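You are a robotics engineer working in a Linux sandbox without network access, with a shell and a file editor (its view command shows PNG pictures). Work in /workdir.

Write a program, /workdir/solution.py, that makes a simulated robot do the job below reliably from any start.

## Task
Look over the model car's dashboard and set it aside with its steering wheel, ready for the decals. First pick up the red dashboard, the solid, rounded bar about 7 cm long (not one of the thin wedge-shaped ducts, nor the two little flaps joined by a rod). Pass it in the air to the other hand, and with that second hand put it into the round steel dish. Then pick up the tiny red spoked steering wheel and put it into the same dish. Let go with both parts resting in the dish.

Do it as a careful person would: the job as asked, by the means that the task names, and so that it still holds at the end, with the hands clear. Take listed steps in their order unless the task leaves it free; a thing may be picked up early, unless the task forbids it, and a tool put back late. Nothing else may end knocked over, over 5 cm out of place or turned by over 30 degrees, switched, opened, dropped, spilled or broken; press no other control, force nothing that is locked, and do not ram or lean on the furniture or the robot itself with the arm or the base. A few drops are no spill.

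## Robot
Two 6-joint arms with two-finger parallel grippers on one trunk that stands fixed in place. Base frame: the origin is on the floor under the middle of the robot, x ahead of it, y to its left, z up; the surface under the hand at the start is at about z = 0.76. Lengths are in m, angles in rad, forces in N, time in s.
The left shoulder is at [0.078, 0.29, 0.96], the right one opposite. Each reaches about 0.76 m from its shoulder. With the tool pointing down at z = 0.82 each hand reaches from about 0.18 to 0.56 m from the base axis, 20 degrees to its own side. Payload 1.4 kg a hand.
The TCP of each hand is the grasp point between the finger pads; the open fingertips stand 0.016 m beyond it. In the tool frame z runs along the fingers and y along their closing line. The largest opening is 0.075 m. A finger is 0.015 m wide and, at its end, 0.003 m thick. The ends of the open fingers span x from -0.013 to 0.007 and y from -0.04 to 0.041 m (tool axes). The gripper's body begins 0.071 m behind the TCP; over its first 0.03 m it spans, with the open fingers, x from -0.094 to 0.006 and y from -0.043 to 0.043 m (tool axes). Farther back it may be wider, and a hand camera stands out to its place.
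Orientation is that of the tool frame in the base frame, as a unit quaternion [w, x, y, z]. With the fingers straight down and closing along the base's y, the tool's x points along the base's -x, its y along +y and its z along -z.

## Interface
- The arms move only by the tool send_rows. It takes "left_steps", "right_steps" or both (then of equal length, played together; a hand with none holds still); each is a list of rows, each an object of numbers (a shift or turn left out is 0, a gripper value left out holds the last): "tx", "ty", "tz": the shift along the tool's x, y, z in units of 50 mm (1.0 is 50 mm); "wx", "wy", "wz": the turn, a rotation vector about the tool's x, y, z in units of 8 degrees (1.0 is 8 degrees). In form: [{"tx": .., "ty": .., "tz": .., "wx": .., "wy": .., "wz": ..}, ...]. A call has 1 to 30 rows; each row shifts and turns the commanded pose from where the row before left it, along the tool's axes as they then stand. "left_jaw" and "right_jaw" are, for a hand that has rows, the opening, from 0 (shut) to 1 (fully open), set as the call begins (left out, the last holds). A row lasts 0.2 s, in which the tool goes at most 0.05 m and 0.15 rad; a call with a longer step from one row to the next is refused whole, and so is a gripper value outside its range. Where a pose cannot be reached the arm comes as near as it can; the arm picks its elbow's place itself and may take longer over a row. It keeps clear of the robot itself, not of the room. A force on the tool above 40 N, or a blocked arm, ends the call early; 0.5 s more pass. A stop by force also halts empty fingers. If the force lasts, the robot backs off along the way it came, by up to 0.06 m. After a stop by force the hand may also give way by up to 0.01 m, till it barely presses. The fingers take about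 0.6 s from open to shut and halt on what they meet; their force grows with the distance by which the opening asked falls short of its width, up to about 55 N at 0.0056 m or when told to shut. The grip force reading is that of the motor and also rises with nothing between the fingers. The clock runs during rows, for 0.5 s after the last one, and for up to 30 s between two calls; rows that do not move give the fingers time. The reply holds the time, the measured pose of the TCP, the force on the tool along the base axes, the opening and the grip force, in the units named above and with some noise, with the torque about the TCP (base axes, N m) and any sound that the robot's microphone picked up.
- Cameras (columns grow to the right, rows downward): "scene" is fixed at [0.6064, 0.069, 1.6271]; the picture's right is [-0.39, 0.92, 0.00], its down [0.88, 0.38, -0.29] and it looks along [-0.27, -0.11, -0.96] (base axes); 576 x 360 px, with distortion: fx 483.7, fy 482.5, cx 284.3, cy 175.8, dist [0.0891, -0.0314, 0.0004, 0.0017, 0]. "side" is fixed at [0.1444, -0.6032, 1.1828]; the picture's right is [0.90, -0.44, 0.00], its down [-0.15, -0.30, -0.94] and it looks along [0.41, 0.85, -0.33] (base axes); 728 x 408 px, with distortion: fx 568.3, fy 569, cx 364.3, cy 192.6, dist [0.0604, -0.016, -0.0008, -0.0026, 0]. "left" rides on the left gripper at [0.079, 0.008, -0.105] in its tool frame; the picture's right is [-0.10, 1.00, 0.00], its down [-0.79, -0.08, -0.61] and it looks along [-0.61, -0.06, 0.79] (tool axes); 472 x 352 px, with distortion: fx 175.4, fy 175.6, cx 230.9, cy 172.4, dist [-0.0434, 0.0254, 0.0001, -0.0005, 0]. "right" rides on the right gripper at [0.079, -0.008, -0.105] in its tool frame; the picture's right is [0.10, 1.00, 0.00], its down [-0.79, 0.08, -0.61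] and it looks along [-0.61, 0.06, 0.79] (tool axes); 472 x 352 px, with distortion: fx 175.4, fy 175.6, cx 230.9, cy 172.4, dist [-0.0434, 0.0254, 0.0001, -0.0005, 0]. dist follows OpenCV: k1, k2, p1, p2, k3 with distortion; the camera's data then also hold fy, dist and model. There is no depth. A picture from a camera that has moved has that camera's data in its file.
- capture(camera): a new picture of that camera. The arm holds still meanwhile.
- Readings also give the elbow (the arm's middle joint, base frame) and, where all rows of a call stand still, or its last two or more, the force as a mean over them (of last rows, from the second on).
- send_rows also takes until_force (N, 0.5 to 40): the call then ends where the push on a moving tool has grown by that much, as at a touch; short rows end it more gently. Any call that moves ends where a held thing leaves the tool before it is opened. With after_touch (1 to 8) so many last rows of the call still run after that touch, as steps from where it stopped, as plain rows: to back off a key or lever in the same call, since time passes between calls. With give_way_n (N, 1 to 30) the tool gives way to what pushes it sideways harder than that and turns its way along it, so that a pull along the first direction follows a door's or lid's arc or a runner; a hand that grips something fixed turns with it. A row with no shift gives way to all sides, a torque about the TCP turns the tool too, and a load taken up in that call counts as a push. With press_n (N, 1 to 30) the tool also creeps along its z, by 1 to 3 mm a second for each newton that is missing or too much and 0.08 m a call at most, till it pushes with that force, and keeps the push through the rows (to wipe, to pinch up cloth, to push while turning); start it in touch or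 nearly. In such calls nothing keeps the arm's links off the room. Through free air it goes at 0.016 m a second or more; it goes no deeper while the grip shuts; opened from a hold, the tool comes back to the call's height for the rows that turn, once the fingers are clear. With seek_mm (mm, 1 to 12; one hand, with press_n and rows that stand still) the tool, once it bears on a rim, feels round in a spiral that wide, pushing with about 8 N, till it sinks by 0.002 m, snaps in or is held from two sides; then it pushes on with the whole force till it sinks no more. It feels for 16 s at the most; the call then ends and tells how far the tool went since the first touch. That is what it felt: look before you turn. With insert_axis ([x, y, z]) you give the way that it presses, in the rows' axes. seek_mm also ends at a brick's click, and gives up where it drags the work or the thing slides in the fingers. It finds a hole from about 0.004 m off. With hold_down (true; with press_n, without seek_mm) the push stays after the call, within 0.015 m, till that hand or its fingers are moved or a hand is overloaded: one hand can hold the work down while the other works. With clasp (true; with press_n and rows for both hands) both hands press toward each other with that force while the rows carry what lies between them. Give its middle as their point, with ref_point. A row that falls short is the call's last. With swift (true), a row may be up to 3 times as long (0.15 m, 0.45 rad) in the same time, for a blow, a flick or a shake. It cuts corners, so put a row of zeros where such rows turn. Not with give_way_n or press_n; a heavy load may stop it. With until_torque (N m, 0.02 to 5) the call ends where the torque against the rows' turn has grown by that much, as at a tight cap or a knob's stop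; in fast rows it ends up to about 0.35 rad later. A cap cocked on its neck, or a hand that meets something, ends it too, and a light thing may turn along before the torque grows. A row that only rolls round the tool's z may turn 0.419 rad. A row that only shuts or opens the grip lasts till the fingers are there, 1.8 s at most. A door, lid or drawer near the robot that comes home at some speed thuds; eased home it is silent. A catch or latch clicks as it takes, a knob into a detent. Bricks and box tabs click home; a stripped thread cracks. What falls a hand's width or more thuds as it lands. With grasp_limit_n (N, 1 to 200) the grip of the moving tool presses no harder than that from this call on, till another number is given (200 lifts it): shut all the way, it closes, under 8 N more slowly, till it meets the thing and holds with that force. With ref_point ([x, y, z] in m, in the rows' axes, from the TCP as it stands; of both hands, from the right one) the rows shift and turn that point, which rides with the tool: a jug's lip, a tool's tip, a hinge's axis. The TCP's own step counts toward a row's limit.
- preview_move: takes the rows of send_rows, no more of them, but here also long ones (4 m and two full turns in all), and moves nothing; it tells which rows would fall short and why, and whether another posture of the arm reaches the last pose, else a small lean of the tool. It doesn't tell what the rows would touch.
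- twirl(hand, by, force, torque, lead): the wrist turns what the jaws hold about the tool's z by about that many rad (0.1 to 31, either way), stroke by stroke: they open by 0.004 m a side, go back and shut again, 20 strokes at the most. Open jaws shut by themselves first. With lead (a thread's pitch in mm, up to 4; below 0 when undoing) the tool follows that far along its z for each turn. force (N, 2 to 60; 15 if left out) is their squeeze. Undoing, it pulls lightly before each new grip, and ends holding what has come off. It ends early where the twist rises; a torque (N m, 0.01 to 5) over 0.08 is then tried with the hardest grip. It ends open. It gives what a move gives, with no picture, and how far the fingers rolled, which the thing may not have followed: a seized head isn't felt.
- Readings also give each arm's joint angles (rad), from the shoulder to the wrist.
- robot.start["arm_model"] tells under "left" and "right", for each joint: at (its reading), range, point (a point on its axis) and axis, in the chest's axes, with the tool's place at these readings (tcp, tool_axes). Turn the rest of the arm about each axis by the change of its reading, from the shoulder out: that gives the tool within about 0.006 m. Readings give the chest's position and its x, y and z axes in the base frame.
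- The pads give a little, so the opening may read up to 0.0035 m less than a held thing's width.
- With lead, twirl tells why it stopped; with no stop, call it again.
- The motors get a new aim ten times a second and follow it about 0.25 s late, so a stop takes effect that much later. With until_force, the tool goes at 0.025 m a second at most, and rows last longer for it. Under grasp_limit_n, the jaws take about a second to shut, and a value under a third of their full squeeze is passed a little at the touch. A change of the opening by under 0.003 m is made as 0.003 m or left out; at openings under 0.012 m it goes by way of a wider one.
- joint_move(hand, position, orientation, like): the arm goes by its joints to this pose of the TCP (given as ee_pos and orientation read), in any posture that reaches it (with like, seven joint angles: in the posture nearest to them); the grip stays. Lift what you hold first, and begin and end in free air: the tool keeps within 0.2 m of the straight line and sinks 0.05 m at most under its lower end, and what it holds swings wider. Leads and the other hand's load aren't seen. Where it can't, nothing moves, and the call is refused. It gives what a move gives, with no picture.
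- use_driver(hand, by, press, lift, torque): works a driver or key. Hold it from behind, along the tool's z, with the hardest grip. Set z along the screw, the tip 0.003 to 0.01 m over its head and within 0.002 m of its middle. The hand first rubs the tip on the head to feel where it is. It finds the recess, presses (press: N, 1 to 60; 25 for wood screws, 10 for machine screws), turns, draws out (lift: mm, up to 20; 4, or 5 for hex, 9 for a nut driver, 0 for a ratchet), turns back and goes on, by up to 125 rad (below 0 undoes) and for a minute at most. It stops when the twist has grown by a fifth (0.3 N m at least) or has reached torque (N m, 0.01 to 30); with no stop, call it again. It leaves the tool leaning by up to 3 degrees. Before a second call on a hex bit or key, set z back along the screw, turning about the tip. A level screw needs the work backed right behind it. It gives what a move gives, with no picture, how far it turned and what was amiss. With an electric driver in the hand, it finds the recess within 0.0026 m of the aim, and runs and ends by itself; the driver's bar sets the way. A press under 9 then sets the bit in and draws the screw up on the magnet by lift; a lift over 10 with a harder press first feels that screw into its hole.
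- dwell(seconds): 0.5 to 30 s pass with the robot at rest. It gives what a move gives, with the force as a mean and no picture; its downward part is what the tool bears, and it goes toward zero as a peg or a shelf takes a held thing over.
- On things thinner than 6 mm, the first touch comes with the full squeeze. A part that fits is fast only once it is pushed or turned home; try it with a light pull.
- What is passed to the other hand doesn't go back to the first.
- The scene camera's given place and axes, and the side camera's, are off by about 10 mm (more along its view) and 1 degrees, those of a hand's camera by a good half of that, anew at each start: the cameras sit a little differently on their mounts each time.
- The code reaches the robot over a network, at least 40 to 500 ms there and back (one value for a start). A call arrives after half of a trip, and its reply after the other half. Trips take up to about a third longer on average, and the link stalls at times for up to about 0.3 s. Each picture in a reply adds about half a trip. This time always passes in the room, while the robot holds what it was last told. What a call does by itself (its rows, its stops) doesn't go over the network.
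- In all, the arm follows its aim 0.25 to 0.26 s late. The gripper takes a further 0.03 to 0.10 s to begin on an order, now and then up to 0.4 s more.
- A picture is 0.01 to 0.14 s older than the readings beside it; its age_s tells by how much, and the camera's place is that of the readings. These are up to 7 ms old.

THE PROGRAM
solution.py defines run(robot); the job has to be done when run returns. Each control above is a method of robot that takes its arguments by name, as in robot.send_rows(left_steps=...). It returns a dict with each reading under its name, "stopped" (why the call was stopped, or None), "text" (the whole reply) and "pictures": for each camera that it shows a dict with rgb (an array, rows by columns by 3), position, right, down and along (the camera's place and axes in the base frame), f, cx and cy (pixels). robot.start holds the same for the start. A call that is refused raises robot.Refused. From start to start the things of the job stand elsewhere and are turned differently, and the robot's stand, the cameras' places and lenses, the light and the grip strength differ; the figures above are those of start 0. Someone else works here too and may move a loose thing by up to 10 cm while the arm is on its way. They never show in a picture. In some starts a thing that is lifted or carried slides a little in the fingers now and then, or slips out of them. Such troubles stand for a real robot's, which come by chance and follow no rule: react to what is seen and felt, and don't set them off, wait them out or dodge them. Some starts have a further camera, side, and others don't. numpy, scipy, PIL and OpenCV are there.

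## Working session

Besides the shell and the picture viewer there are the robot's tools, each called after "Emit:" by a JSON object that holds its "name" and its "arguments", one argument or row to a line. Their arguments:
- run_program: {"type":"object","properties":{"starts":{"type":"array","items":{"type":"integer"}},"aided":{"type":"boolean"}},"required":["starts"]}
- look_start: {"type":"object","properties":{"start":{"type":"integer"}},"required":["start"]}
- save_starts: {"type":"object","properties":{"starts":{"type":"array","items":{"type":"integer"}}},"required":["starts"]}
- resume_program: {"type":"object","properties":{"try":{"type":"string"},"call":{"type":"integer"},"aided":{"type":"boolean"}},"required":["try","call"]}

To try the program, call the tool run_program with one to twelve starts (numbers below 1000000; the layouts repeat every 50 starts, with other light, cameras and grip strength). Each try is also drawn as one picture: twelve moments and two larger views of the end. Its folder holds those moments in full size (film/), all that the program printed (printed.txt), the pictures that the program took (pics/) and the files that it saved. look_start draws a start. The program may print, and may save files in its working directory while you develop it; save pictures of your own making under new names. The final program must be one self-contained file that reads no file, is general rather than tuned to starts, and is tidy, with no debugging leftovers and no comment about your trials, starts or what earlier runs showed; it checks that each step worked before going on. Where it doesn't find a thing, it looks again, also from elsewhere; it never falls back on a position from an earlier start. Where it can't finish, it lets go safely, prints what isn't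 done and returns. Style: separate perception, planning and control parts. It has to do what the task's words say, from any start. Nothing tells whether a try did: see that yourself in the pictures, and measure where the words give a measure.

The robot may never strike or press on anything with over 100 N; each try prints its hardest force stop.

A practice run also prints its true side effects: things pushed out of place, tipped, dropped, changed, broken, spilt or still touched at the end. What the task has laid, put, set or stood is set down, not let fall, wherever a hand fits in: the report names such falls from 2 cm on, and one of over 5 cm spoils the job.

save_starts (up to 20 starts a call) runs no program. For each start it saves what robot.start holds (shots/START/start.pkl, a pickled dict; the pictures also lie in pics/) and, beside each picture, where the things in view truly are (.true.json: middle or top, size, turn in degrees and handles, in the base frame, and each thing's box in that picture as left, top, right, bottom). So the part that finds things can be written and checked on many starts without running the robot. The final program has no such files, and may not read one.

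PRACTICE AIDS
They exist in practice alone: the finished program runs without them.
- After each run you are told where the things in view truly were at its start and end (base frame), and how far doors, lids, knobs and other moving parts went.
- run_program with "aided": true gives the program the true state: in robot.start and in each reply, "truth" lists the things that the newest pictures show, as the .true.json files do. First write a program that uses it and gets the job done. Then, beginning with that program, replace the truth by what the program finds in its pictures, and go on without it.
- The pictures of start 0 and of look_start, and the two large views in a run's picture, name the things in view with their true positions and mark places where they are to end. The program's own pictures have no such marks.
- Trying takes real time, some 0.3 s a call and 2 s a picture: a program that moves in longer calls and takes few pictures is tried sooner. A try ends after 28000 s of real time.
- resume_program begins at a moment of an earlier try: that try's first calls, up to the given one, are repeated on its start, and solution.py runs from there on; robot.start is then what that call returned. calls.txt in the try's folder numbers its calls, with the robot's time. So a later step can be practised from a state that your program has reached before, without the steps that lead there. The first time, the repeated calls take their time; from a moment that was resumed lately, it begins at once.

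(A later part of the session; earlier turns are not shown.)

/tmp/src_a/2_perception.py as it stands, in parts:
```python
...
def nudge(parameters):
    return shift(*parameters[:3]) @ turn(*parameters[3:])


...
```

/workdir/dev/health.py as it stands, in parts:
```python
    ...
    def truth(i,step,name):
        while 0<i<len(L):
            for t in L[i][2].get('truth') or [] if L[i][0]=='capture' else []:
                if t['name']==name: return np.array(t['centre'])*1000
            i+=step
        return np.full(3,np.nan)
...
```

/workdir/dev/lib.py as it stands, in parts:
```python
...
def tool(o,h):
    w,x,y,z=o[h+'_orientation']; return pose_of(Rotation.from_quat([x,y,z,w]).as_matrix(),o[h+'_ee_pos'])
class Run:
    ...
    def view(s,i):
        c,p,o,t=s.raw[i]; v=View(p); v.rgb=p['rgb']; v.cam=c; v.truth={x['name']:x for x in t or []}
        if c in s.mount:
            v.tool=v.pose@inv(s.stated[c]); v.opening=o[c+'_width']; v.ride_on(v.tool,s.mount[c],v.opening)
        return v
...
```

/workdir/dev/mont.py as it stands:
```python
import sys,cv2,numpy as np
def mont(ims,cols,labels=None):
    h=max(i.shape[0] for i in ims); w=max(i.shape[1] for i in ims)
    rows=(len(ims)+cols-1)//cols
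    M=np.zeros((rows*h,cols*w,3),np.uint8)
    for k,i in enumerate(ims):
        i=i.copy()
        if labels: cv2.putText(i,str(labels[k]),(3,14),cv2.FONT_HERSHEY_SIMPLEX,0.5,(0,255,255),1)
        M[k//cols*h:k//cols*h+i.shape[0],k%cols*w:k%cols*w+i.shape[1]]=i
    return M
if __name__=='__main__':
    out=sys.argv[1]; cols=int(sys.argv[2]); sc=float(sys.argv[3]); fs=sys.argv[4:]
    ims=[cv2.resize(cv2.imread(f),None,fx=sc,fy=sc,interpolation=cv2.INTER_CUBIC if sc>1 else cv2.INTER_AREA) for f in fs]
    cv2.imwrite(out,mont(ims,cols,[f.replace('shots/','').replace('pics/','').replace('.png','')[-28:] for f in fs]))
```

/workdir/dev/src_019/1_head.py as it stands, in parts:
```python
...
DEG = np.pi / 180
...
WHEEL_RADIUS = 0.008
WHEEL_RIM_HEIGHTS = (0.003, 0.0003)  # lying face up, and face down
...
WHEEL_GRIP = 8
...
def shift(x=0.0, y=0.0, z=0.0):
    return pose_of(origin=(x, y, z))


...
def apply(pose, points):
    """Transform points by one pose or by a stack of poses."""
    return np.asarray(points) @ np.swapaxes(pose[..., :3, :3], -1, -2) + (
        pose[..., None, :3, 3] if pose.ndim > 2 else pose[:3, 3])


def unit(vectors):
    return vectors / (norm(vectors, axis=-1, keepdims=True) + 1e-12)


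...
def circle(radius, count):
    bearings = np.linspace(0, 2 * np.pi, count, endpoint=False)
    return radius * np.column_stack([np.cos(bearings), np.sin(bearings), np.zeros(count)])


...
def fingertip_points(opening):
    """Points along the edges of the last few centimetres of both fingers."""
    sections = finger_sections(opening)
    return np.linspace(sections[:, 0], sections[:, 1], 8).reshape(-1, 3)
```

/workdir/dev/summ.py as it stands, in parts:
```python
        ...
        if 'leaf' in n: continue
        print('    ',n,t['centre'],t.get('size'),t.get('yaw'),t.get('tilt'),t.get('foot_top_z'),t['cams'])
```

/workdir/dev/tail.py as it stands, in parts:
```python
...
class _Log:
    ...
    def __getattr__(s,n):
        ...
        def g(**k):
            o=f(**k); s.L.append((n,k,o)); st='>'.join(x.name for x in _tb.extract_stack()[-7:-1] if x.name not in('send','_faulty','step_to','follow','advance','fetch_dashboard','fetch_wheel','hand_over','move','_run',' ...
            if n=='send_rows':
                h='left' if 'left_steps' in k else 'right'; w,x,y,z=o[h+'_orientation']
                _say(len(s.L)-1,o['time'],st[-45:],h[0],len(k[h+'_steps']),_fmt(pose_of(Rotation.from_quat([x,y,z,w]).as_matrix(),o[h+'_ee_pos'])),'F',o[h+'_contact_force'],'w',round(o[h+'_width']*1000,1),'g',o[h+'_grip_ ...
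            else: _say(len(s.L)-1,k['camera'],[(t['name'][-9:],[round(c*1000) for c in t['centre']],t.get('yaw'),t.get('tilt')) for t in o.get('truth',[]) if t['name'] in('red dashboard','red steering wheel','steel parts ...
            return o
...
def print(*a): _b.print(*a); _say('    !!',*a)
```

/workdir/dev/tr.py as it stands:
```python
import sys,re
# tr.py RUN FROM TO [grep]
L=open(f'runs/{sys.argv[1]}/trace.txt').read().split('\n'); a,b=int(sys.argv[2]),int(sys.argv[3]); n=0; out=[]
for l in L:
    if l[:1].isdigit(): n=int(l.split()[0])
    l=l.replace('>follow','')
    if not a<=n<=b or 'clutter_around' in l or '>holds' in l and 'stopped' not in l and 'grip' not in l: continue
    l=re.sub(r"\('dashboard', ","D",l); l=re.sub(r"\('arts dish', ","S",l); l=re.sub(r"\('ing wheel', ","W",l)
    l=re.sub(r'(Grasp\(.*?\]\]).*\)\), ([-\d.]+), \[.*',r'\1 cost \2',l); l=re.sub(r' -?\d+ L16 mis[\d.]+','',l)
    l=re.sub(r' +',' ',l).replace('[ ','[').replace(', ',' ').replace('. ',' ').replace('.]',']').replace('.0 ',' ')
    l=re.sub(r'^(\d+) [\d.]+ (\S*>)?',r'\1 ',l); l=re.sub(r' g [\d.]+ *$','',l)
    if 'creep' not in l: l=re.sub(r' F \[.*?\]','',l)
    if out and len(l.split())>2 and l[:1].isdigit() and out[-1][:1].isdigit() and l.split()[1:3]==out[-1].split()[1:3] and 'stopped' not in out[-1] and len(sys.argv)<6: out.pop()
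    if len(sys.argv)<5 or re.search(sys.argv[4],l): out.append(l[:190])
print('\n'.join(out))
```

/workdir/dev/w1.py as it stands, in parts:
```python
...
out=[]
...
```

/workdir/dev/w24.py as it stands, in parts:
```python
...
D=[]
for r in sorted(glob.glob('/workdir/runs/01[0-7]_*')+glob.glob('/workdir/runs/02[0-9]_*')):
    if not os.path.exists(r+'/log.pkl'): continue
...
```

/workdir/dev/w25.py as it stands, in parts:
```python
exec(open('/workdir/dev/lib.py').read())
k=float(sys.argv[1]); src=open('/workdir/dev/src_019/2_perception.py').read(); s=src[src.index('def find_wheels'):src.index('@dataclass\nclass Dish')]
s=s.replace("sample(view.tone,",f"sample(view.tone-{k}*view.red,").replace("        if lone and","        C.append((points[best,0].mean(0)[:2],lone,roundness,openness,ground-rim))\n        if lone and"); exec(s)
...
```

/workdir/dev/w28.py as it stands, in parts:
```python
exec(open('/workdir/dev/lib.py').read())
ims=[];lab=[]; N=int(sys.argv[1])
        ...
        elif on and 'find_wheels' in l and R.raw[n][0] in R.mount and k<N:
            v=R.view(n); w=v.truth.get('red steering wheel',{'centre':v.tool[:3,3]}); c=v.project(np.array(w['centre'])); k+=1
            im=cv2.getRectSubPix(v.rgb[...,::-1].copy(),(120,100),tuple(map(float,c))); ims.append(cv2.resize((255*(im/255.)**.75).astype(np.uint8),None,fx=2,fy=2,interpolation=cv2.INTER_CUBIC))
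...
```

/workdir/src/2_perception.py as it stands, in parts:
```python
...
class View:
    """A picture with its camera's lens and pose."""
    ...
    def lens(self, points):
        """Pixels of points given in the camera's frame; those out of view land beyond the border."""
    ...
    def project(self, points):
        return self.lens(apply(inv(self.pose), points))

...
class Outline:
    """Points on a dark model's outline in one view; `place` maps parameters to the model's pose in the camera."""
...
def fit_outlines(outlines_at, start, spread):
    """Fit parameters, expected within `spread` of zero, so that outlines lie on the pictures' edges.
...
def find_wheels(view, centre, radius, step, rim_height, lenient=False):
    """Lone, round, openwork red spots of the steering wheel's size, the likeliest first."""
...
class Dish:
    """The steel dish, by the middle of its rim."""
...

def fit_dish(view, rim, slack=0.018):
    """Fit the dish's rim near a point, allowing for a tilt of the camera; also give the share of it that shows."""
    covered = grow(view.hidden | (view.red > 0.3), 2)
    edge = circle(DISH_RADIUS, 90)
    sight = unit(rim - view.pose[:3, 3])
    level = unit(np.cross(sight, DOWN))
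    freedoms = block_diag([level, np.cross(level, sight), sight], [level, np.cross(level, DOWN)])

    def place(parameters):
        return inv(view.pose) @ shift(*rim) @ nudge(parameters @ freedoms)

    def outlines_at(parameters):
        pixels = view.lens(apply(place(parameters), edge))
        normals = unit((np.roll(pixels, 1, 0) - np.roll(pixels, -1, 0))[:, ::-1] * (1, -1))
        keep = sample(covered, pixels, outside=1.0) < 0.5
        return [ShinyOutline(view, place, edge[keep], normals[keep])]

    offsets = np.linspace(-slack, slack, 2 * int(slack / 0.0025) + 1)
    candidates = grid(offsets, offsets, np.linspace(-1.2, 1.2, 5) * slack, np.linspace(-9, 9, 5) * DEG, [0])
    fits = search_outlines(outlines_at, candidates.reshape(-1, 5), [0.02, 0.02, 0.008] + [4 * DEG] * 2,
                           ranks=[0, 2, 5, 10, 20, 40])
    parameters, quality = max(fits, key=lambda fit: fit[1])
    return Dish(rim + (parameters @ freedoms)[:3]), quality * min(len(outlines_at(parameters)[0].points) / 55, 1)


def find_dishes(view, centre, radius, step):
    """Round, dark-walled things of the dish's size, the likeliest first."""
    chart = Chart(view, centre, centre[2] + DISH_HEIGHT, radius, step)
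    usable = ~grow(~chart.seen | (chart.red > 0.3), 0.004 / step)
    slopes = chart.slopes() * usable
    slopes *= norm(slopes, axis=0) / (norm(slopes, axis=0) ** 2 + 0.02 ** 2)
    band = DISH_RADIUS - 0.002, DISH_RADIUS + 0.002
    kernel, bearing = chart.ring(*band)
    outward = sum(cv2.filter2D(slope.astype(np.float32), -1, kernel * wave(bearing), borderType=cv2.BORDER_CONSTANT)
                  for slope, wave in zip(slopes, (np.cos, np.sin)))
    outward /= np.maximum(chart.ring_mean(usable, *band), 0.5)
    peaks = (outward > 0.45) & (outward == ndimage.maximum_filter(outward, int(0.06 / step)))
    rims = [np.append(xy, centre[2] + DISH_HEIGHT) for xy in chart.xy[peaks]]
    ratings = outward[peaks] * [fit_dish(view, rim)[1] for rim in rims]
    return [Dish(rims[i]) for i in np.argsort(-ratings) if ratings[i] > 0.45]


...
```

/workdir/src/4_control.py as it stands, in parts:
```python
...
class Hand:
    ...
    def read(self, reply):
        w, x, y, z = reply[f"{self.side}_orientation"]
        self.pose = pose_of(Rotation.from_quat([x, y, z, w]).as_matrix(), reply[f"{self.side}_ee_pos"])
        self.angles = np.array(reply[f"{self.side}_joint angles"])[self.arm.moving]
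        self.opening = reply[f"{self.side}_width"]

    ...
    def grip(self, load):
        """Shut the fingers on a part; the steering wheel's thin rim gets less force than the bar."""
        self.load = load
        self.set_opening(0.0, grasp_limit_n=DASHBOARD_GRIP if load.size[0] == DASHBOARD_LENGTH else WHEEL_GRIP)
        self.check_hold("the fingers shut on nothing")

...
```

View /workdir/dev/m.png

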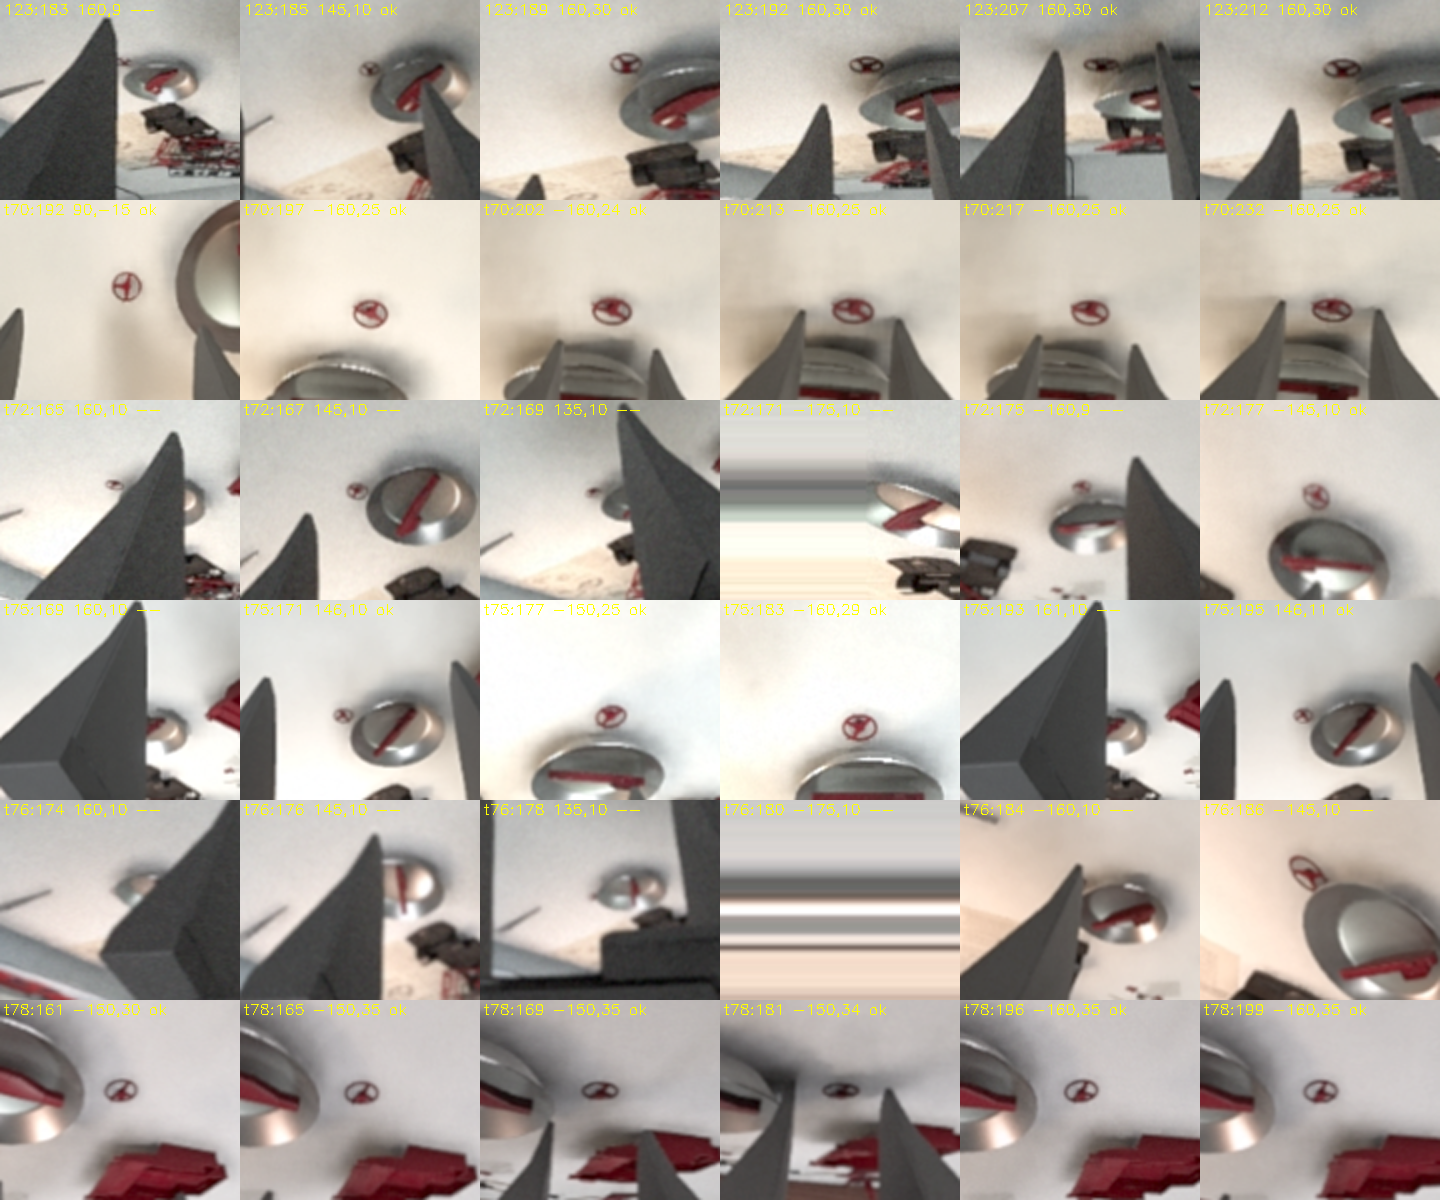

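```bash
cd /workdir && cat > dev/w29.py <<'EOF'
exec(open('/workdir/dev/lib.py').read())
src=open('/workdir/dev/src_019/2_perception.py').read(); s=src[src.index('def fit_dish'):src.index('def find_dishes')]
s=s.replace("    return Dish(rim","    UP[0]=nudge(parameters @ freedoms)[:3,2]\n    return Dish(rim"); UP=[0]; exec(s)
for r in sys.argv[1:]:
    R=Run(r)
    for j,(n,k,o) in enumerate(R.L):
        if k.get('grasp_limit_n')==WHEEL_GRIP:
            I=[i for i in R.raw if i<j][-3:]; out=[]
            for i in I:
                v=R.view(i); t=v.truth.get('steel parts dish')
                if not t or v.cam not in R.mount: out.append('   -   '); continue
                d,q=fit_dish(v,np.array([*t['centre'][:2],.777]))
                out.append(f"{np.degrees(v.tool[:3,1]@UP[0]):+.1f}/{np.degrees(unit(v.tool[:3,0]*[1,1,0])@UP[0]):+.0f}(q{q:.2f} z{(d.rim[2]-.777)*1000:+.0f})" if q>.55 else f'(q{q:.2f})')
            w=v.truth.get('red steering wheel',{})
            print(r[5:],j,v.cam[0],f"read{np.degrees(v.tool[2,1]):+.0f} p{np.degrees(v.tool[2,0]):+.0f}",'tilt',w.get('tilt'),'w',round(R.L[j+1][2][v.cam+'_width']*1000,1),*out)
EOF
export OMP_NUM_THREADS=1 OPENBLAS_NUM_THREADS=1; python dev/w29.py runs/011_* runs/012_* runs/017_* > /tmp/a.txt & python dev/w29.py runs/013_* runs/014_* runs/020_* runs/021_* > /tmp/b.txt; wait; cat /tmp/a.txt /tmp/b.txt
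```

```text
011_start16 137 r read-0 p+0 tilt 0 w 16.5 (q0.00) (q0.00) (q0.00)
011_start17 117 r read-0 p-0 tilt 0 w 15.9 (q0.00) (q0.00) (q0.00)
011_start18 121 r read-0 p-0 tilt 0 w 15.8 +0.9/-3(q0.93 z-7) (q0.23) (q0.00)
011_start19 135 r read-0 p+5 tilt 0 w 15.7 -6.2/-7(q0.69 z-9) +3.3/+1(q0.72 z-7) (q0.52)
011_start56 126 r read-0 p-0 tilt 0 w 16.6 (q0.42) (q0.00) (q0.00)
011_start65 137 r read+3 p+5 tilt 0 w 16.6 +0.4/-1(q0.85 z-3) +2.3/-3(q0.87 z-0) +0.8/-1(q0.80 z-4)
012_start50 134 r read+0 p+5 tilt 0 w 15.7 +0.3/-3(q0.82 z+0) -2.5/-4(q0.76 z+1) -2.8/-4(q0.73 z+0)
012_start51 150 r read-0 p+5 tilt 0 w 16.0 -3.8/-1(q0.89 z-3) -4.5/-1(q0.95 z-2) -5.1/-1(q0.80 z-1)
012_start52 139 r read-0 p+5 tilt 0 w 16.4 +5.4/+1(q1.00 z-11) +3.4/+1(q0.93 z-15) +5.1/-0(q0.89 z-13)
012_start53 126 r read+0 p-6 tilt 0 w 16.2 +1.4/-0(q1.00 z-3) +1.1/-1(q0.90 z-1) +1.0/-1(q0.87 z-3)
012_start54 130 r read+0 p-1 tilt 0 w 15.9 (q0.00) (q0.00) (q0.00)
012_start55 123 r read-0 p-11 tilt 0 w 16.8 -0.1/-0(q0.97 z+1) -0.9/-0(q0.91 z+3) -1.6/-1(q0.91 z+1)
012_start57 125 r read-0 p+5 tilt 0 w 16.7 -0.8/+0(q0.89 z+4) +0.0/+3(q0.75 z+2) -0.4/-0(q0.67 z+2)
012_start58 132 r read-0 p+0 tilt 0 w 16.4 -1.0/-1(q0.86 z-1) -3.7/-4(q0.71 z+2) (q0.33)
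017_start101 231 r read-0 p+5 tilt 0 w 16.5 -3.9/-0(q1.00 z-4) -4.2/-1(q0.97 z-4) -4.0/-1(q0.78 z-3)
017_start102 151 r read+0 p+10 tilt 0 w 16.2 +2.5/+2(q0.85 z-16) +2.6/+2(q0.87 z-16) +2.5/+2(q0.80 z-18)
017_start109 127 r read-0 p+0 tilt 0 w 16.0 +0.1/-0(q0.65 z-1) (q0.00) (q0.00)
017_start110 135 r read-1 p+5 tilt 0 w 16.6 +0.9/-2(q1.00 z+2) -0.2/+1(q0.88 z-4) +0.3/+0(q0.84 z-2)
017_start112 132 r read-1 p-0 tilt 0 w 16.2 (q0.22) (q0.00) (q0.00)
017_start113 157 r read-0 p-5 tilt 0 w 16.4 -3.3/-4(q0.69 z-26) (q0.00) (q0.00)
017_start115 138 r read-2 p+4 tilt 0 w 16.2 -4.8/-1(q0.84 z+2) -3.3/-1(q0.85 z-1) -1.7/-0(q0.80 z-3)
017_start119 121 r read+1 p+5 tilt 0 w 15.7 -1.1/+1(q0.84 z-2) +1.0/+1(q0.77 z-4) (q0.55)
013_start59 224 r read-1 p-1 tilt 0 w 16.5 -2.6/-0(q0.80 z-2) -0.1/-0(q0.62 z-1) (q0.55)
013_start60 206 r read+0 p+5 tilt 0 w 16.6 +1.4/-3(q0.99 z-0) +1.4/+1(q0.82 z-5) +0.9/-1(q0.78 z-1)
013_start60 256 r read+1 p+10 tilt 180 w 15.5 -2.5/-0(q0.94 z+2) -0.9/+0(q0.93 z-0) +0.5/-0(q0.89 z-2)
013_start62 233 r read-0 p+0 tilt 0 w 16.0 (q0.25) (q0.00) (q0.00)
013_start62 275 r read-0 p-24 tilt 180 w 0.0 +0.1/-3(q0.87 z-2) -0.2/-2(q0.85 z-3) +0.1/-2(q0.87 z-3)
013_start62 333 r read-0 p-29 tilt 180 w 0.0 -0.2/-3(q0.76 z-4) -0.5/-3(q0.88 z-3) (q0.48)
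013_start62 376 r read-0 p-28 tilt 180 w 0.0 -0.3/-3(q0.89 z-2) -0.5/-3(q0.84 z-3) (q0.33)
013_start62 419 r read+0 p-29 tilt 180 w 0.0 -0.2/-3(q0.88 z-1) -0.5/-2(q0.87 z-2) -0.2/-3(q0.80 z-4)
013_start62 461 r read-0 p-28 tilt 180 w 0.0 -0.4/-3(q0.89 z-1) -0.8/-3(q0.83 z-3) (q0.38)
013_start63 224 r read-1 p-4 tilt 0 w 16.3 +0.0/-4(q0.77 z-11) (q0.00) (q0.00)
013_start63 266 r read-0 p-24 tilt 0 w 15.7 +0.2/-4(q0.94 z-7) +0.6/-4(q0.86 z-8) -1.7/-7(q0.63 z-14)
014_start61 121 l read+0 p+6 tilt 0 w 16.3 (q0.00) (q0.00) (q0.00)
014_start61 164 l read+0 p+5 tilt 0 w 16.6 (q0.00) (q0.00) (q0.00)
014_start62 150 r read+1 p+0 tilt 0 w 16.4 (q0.00) (q0.22) (q0.00)
014_start62 200 r read+0 p-6 tilt 180 w 15.6 +0.9/-3(q0.67 z-6) +1.6/-2(q0.64 z-6) +1.3/-3(q0.65 z-7)
014_start64 126 r read+0 p+0 tilt 0 w 15.8 (q0.49) (q0.00) (q0.00)
014_start64 164 r read-0 p-0 tilt 0 w 15.8 -0.4/+1(q0.82 z-2) (q0.27) (q0.00)
014_start66 127 r read-0 p-0 tilt 0 w 16.5 (q0.00) (q0.00) (q0.00)
014_start66 168 r read-0 p-5 tilt 0 w 16.2 -0.7/-3(q0.93 z-6) -0.1/-4(q0.87 z-4) +0.1/-4(q0.75 z-5)
014_start67 115 r read-0 p-0 tilt 0 w 16.3 (q0.00) (q0.00) (q0.00)
020_start23 150 l read+0 p-24 tilt 0 w 16.5 (q0.00) (q0.28) (q0.33)
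020_start73 158 l read-0 p+5 tilt 0 w 16.3 -6.5/-1(q0.88 z-11) -6.2/-1(q0.83 z-11) -6.9/-0(q0.96 z-12)
021_start123 154 l read+0 p+5 tilt 0 w 16.5 -5.4/-1(q0.85 z-11) -6.4/-1(q0.94 z-14) -6.4/-1(q0.95 z-16)
021_start70 160 r read-0 p+0 tilt 0 w 16.2 (q0.00) (q0.33) (q0.00)
021_start70 233 r read-0 p-24 tilt 0 w 15.6 (q0.52) (q0.49) (q0.54)
021_start72 132 r read-0 p-0 tilt 0 w 16.1 +3.5/-2(q0.60 z-9) (q0.00) (q0.00)
021_start75 139 r read-0 p+0 tilt 0 w 16.2 (q0.00) (q0.00) (q0.00)
021_start76 146 r read-0 p+1 tilt 0 w 16.8 (q0.00) (q0.00) (q0.00)
021_start78 127 r read-0 p-0 tilt 0 w 16.6 +1.5/+1(q0.84 z-4) -1.0/+1(q0.91 z-3) -2.6/+1(q0.82 z-7)
021_start78 182 r read-0 p-32 tilt 180 w 0.0 +1.2/-3(q0.98 z-0) +0.7/-3(q0.79 z-3) -1.0/-2(q0.86 z-6)
021_start78 217 r read-0 p-33 tilt 180 w 0.0 +1.7/-3(q0.96 z-1) -1.1/-2(q0.78 z-6) -5.1/-12(q0.64 z-4)
021_start78 251 r read-0 p-33 tilt 180 w 0.0 +1.3/-3(q0.92 z-0) +0.5/-2(q0.77 z-3) -0.4/-2(q0.73 z-5)
021_start78 339 r read-0 p-30 tilt 180 w 9.7 +0.9/-3(q0.98 z-2) +1.3/-3(q0.92 z-2) -1.9/-1(q0.94 z-12)
```

```bash
cd /workdir && cat > dev/w30.py <<'EOF'
exec(open('/workdir/dev/lib.py').read())
ims=[];lab=[]
for r in sys.argv[1:]:
    R=Run(r)
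    for j,(n,k,o) in enumerate(R.L):
        if k.get('grasp_limit_n')==WHEEL_GRIP:
            i=[i for i in R.raw if i<j][-1]; v=R.view(i); w=v.truth['red steering wheel']
            if w['tilt']<90 and abs(v.tool[2,0])<.3: continue
            nxt=[{t['name']:t for t in R.raw[i][3]}.get('red steering wheel') for i in R.raw if i>j]; w2=next(x for x in nxt if x)
            X=unit(v.tool[:2,0]); Y=unit(v.tool[:2,1]); d=np.subtract(w2['centre'],w['centre'])[:2]*1000
            z=apply(v.tool,fingertip_points(v.opening))[:,2].min(); corner=apply(v.tool,[.006,0,.016])
            rel=[[round(float((p.centre-corner[:2])@X*1000),1) for p in find_wheels(v,np.append(v.tool[:2,3],z),.04,.0005,h,True)[:1]] for h in WHEEL_RIM_HEIGHTS]
            print(r[5:],j,'p',round(np.degrees(np.arcsin(v.tool[2,0]))),'tilt',w['tilt'],'->',w2['tilt'],'moved x,y',round(d@X),round(d@Y),'yaw',w['yaw'],w2['yaw'],'w',round(R.L[j+1][2][v.cam+'_width']*1000,1),'wheel-corner (up,down)',rel,'dz',round((tool(o,v.cam)-v.tool)[2,3]*1000,1),R.L[i-1][2][v.cam+'_contact_force'],w['foot_top_z'])
            c=v.project(corner); im=cv2.getRectSubPix(v.rgb[...,::-1].copy(),(70,50),tuple(map(float,c))); ims.append(cv2.resize((255*(im/255.)**.7).astype(np.uint8),None,fx=5,fy=5,interpolation=cv2.INTER_CUBIC)); lab.append(f'{r[-2:]}:{j}')
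cv2.imwrite('/workdir/dev/m.png',mont(ims,4,lab))
EOF
python dev/w30.py runs/013_* runs/014_* runs/020_* runs/021_*
```

```text
013_start60 256 p 10 tilt 180 -> 147 moved x,y 52 -24 yaw -62.0 -153.0 w 15.5 wheel-corner (up,down) [[-7.0], [-8.1]] dz 0.1 [-5.5, -5.2, 1.3] [0.76, 0.764]
013_start62 275 p -25 tilt 180 -> 180 moved x,y -18 -7 yaw -51.0 -44.0 w 0.0 wheel-corner (up,down) [[-1.3], [-5.4]] dz 0.5 [-3.7, -0.7, 3.0] [0.76, 0.764]
013_start62 333 p -31 tilt 180 -> 180 moved x,y -1 1 yaw -44.0 -45.0 w 0.0 wheel-corner (up,down) [[0.9], [-4.2]] dz 0.0 [-3.8, -0.8, 2.6] [0.76, 0.764]
013_start62 376 p -30 tilt 180 -> 180 moved x,y -4 3 yaw -45.0 -45.0 w 0.0 wheel-corner (up,down) [[0.3], [-4.8]] dz -0.0 [-6.4, -2.1, 2.9] [0.76, 0.764]
013_start62 419 p -31 tilt 180 -> 180 moved x,y -3 2 yaw -45.0 -46.0 w 0.0 wheel-corner (up,down) [[2.1], [-3.1]] dz 0.1 [0.4, -0.8, 2.8] [0.76, 0.764]Traceback (most recent call last):
  File "/workdir/dev/w30.py", line 9, in <module>
    nxt=[{t['name']:t for t in R.raw[i][3]}.get('red steering wheel') for i in R.raw if i>j]; w2=next(x for x in nxt if x)
                                                                                                 ~~~~^^^^^^^^^^^^^^^^^^^^^
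StopIteration
```

View /workdir/dev/m.png

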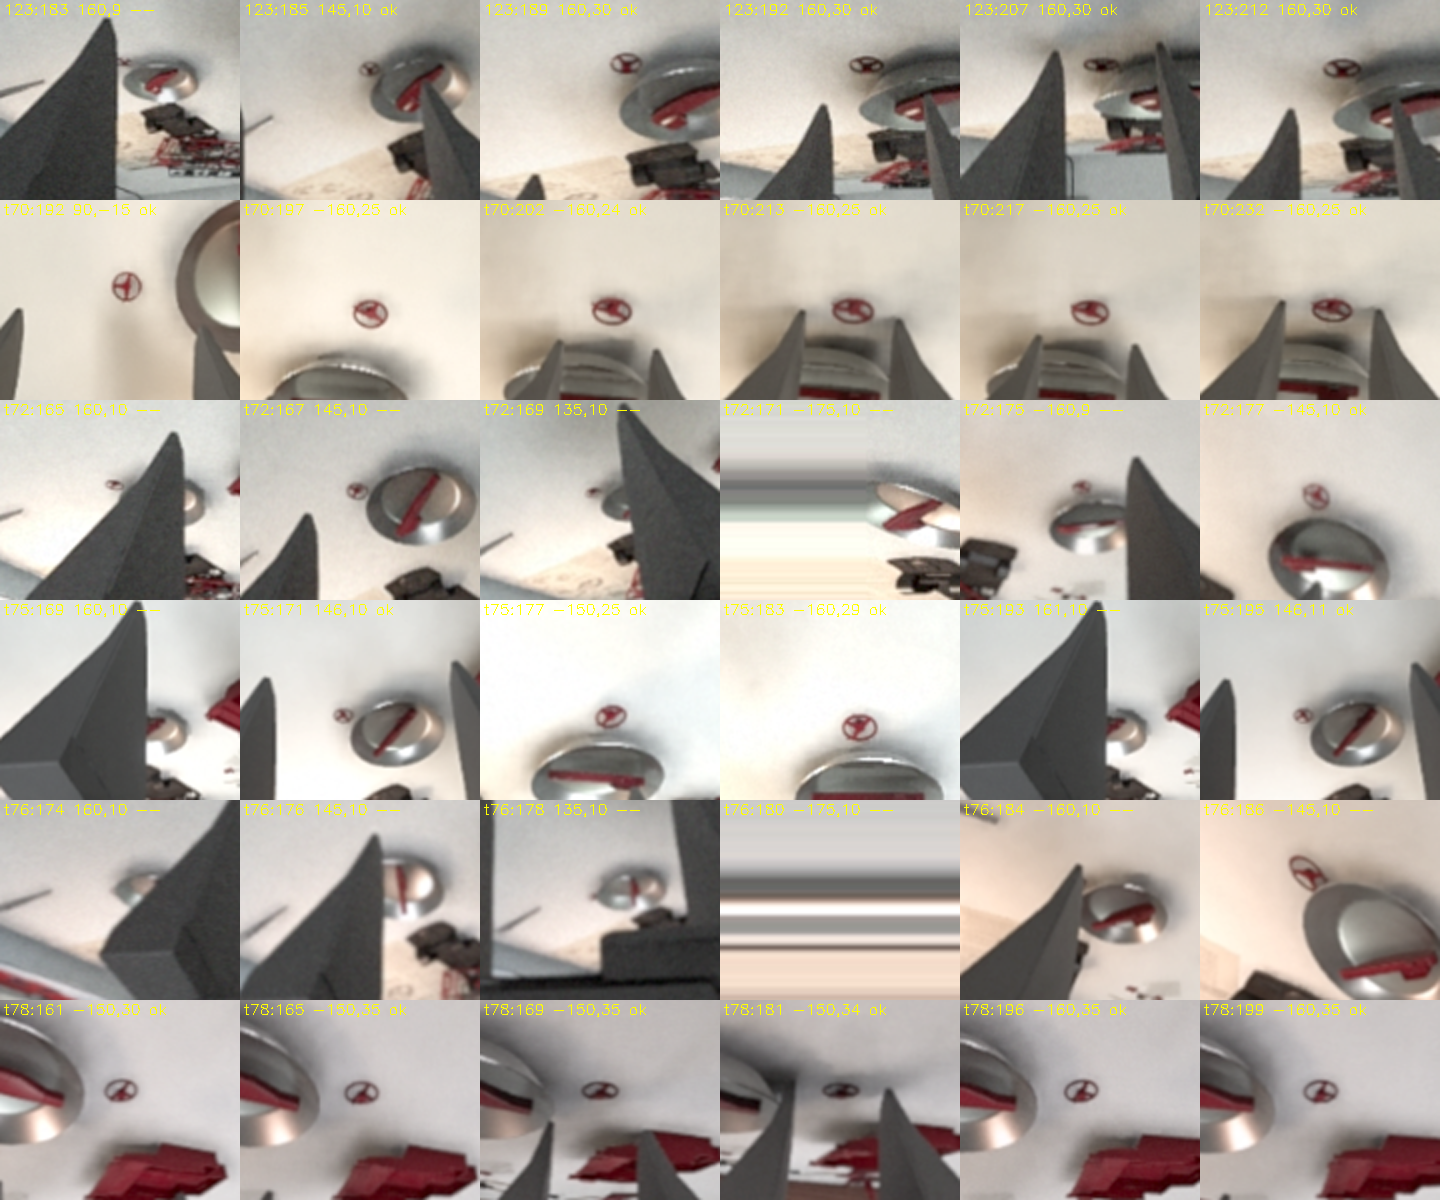

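```bash
cd /workdir && sed -i 's/w2=next(x for x in nxt if x)/w2=next((x for x in nxt if x),w)/' dev/w30.py && python dev/w30.py runs/013_start63 runs/014_* runs/020_* runs/021_*
```

```text
013_start63 266 p -25 tilt 0 -> 36 moved x,y -47 -14 yaw 123.0 -126.0 w 15.7 wheel-corner (up,down) [[-3.7], [-7.8]] dz -0.2 [-2.4, -1.3, 1.9] [0.76, 0.764]
014_start62 200 p -6 tilt 180 -> 160 moved x,y -88 134 yaw -172.0 142.0 w 15.6 wheel-corner (up,down) [[-2.4], [-4.9]] dz 0.3 [-1.8, -0.3, 2.9] [0.76, 0.764]
020_start23 150 p -24 tilt 0 -> 46 moved x,y -47 108 yaw -152.0 -74.0 w 16.5 wheel-corner (up,down) [[0.5], [-3.7]] dz -0.2 [-1.2, 1.1, 3.4] [0.76, 0.764]
021_start70 233 p -25 tilt 0 -> 27 moved x,y -57 -13 yaw 96.0 -174.0 w 15.6 wheel-corner (up,down) [[1.2], [-3.1]] dz 0.3 [-3.3, -2.2, 1.7] [0.76, 0.764]
021_start78 182 p -34 tilt 180 -> 180 moved x,y -4 -2 yaw 177.0 179.0 w 0.0 wheel-corner (up,down) [[3.2], [-3.1]] dz -0.2 [-4.6, -3.3, 1.6] [0.76, 0.764]
021_start78 217 p -35 tilt 180 -> 180 moved x,y 0 0 yaw 179.0 179.0 w 0.0 wheel-corner (up,down) [[1.3], [-5.3]] dz -0.1 [-1.8, -0.3, 2.5] [0.76, 0.764]
021_start78 251 p -35 tilt 180 -> 180 moved x,y -9 -3 yaw 179.0 176.0 w 0.0 wheel-corner (up,down) [[6.9], [0.4]] dz -0.3 [-0.3, 0.2, 1.6] [0.76, 0.764]
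021_start78 339 p -31 tilt 180 -> 180 moved x,y 0 0 yaw 176.0 176.0 w 9.7 wheel-corner (up,down) [[-3.6], [-9.5]] dz -0.1 [0.7, 0.7, 2.3] [0.76, 0.764]
```

View /workdir/dev/m.png

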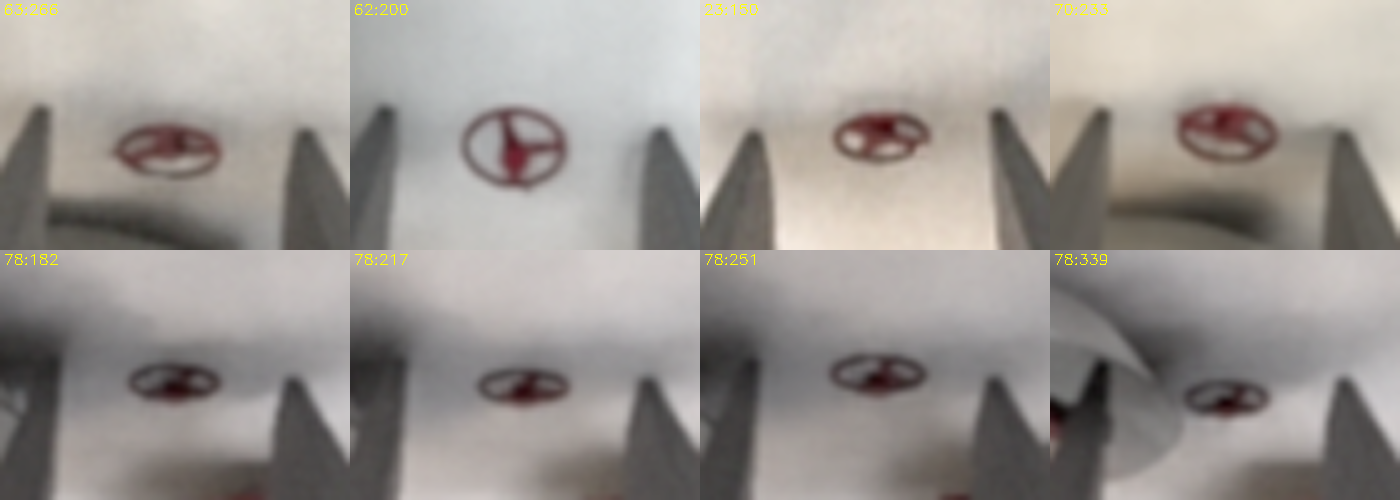

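```bash
cd /workdir && python dev/tr.py 021_start78 236 253 2>&1 | cut -c1-170 | tail -24
```

```text
236 travel r 6 [[557.4 23 794.4] ypr[-160 35 180]] w 75
237 set_opening r 1 [[557.7 22.2 793.5] ypr[-160 35 -180]] w 38
238 right [D[591 -37 771] 112 4) S[591 -37 768] 147 0) W[566 26 762] 179 180)]
 find_wheels (Part([562 25] 110 L15 mis339.0) Part([597.5 -7.5] -76 L15 mis339.0) Part([630 -56] 149 L15 mis339.1) Part([568.5 107 ] 147 L15 mis339.0) Part([577.5 85.5] 1
249 creep r 6 [[558.6 24.1 776.2] ypr[-160 35 -180]] F [-0.3 0.2 1.6] w 38
250 right [D[591 -38 771] 112 4) S[592 -38 768] 147 0) W[566 26 762] 179 180)]
 find_wheels (Part([561.5 25.5] -81 L15 mis339.0) Part([576 84] -90 L15 mis338.9) Part([608 -5.5] 98 L15 mis339.2) Part([610.5 -64.5] -90 L15 mis338.9))
251 set_opening r 1 [[559.4 22.3 775.8] ypr[-160 35 -179]] w 0
252 holds r 2 [[559.4 22.3 775.8] ypr[-160 35 -179]] w 0
 !! Setback: the fingers shut on nothing.
253 rise r 9 [[559.3 23.9 810.4] ypr[-160 35 -179]] w 0
```

```bash
cd /workdir && cat > dev/w31.py <<'EOF'
exec(open('/workdir/dev/lib.py').read())
src=open('/workdir/dev/src_019/2_perception.py').read(); s=src[src.index('def fit_dish'):src.index('def find_dishes')]
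s=s.replace("    return Dish(rim","    UP[0]=nudge(parameters @ freedoms)[:3,2]\n    return Dish(rim"); UP=[0]; exec(s)
D=[]
for r in sorted(glob.glob('/workdir/runs/01[0-7]_*')+glob.glob('/workdir/runs/02*')):
    R=Run(r)
    for j,(n,k,o) in enumerate(R.L):
        if k.get('grasp_limit_n')==WHEEL_GRIP:
            V=[];ref=[]
            for i in [i for i in R.raw if i<j][-3:]:
                v=R.view(i); t=v.truth.get('steel parts dish')
                if v.cam not in R.mount: continue
                if t:
                    d,q=fit_dish(v,np.array([*t['centre'][:2],.777]))
                    if q>.79: ref.append(np.degrees(v.tool[:3,1]@UP[0]))
                V.append((R.raw[i][1],v.pose,v.hidden,v.tool))
            D.append((f'{r[14:]}:{j}',ref,V))
pickle.dump(D,open('/workdir/dev/lean.pkl','wb'))
EOF
python dev/w31.py; cat > dev/w32.py <<'EOF'
exec(open('/workdir/dev/lib.py').read())
def wheel_up(view,centre):
    rim=circle(WHEEL_RADIUS+.0003,60)
    def place(p): return inv(view.pose)@shift(*centre)@nudge(p)
    def outlines_at(p):
        pixels=view.lens(apply(place(p),rim)); normals=unit((np.roll(pixels,1,0)-np.roll(pixels,-1,0))[:,::-1]*(1,-1))
        normals*=np.sign((normals*(pixels-pixels.mean(0))).sum(1))[:,None]
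        o=Outline(view,place,rim,normals); o.reaches=2,2,1.5,1.5; return [o]
    p,q=fit_outlines(outlines_at,np.zeros(6),[.02]*3+[10*DEG]*3); return nudge(p)[:3,2],q
X=[]
for name,ref,V in pickle.load(open('/workdir/dev/lean.pkl','rb')):
    e=[]
    for p,pose,hid,t in V:
        v=View(p); v.pose=pose; v.hidden=hid; w=find_wheels(v,np.append(t[:2,3],.76),.05,.0005,.003,True)
        if not w: e.append(np.nan); continue
        up,q=wheel_up(v,np.append(w[0].centre,.763)); e.append(np.degrees(t[:3,1]@up))
    if len(e)==3: X.append([np.mean(ref) if ref else np.nan,*e])
    if len(ref)>1: print(name,np.round(np.mean(ref),1),np.round(e,1),round(q,2))
X=np.array(X); print('ref sd',np.nanstd(X[:,0]),'err sd',np.nanstd(X[:,1:]-X[:,:1],0),np.nanmean(X[:,1:]-X[:,:1],0))
EOF
python dev/w32.py
```

```text
010_start10:136 1.0 [-1.5 -0.9 -2.2] 0.98
010_start15:143 -4.1 [-3.  -3.  -3.1] 1.0
011_start65:137 1.2 [1.2 0.4 4.6] 0.97
012_start51:150 -4.5 [-4.3 -2.8 -4.3] 1.0
012_start52:139 4.7 [7.6 4.7 4.4] 1.0
012_start53:126 1.2 [ 1.2 -0.6  0. ] 1.0
012_start55:123 -0.9 [ 0.5 -0.2 -1.4] 0.95
013_start60:206 1.4 [2.1 3.7 1.8] 1.0
013_start60:256 -0.9 [-2.  -0.3 -0. ] 1.0
013_start62:275 0.0 [-1.5 -3.  -1.8] 1.0
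013_start62:376 -0.4 [-2.3 -1.9 -1.1] 0.92
013_start62:419 -0.3 [-2.7 -1.2 -1.1] 0.92
013_start62:461 -0.6 [-2.  -2.1 -1.7] 0.9
013_start63:266 0.4 [-0.9 -2.5 -1.7] 1.0
014_start66:168 -0.4 [-0.6 -0.9 -0.4] 1.0
015_start105:147 -0.8 [ 0.5 -0.4 -2. ] 1.0
017_start101:231 -4.0 [-2.3 -3.1 -2.9] 1.0
017_start102:151 2.5 [4.6 4.2 6.6] 1.0
017_start110:135 0.3 [0.1 2.1 0.2] 0.95
017_start115:138 -3.3 [-3.1 -4.  -2.2] 1.0
020_start73:158 -6.5 [-5.3 -4.5 -5.9] 0.93
021_start123:154 -6.0 [-4.4 -5.2 -7. ] 0.97
021_start78:127 -0.7 [1.5 0.9 1.8] 0.93
021_start78:182 0.3 [1.9 0.7 0.8] 1.0
021_start78:339 0.1 [1.7 1.  1.1] 1.0
ref sd 2.3147574542536455 err sd [2.0119 1.7872 1.7405] [0.8562 0.2999 0.3569]
```

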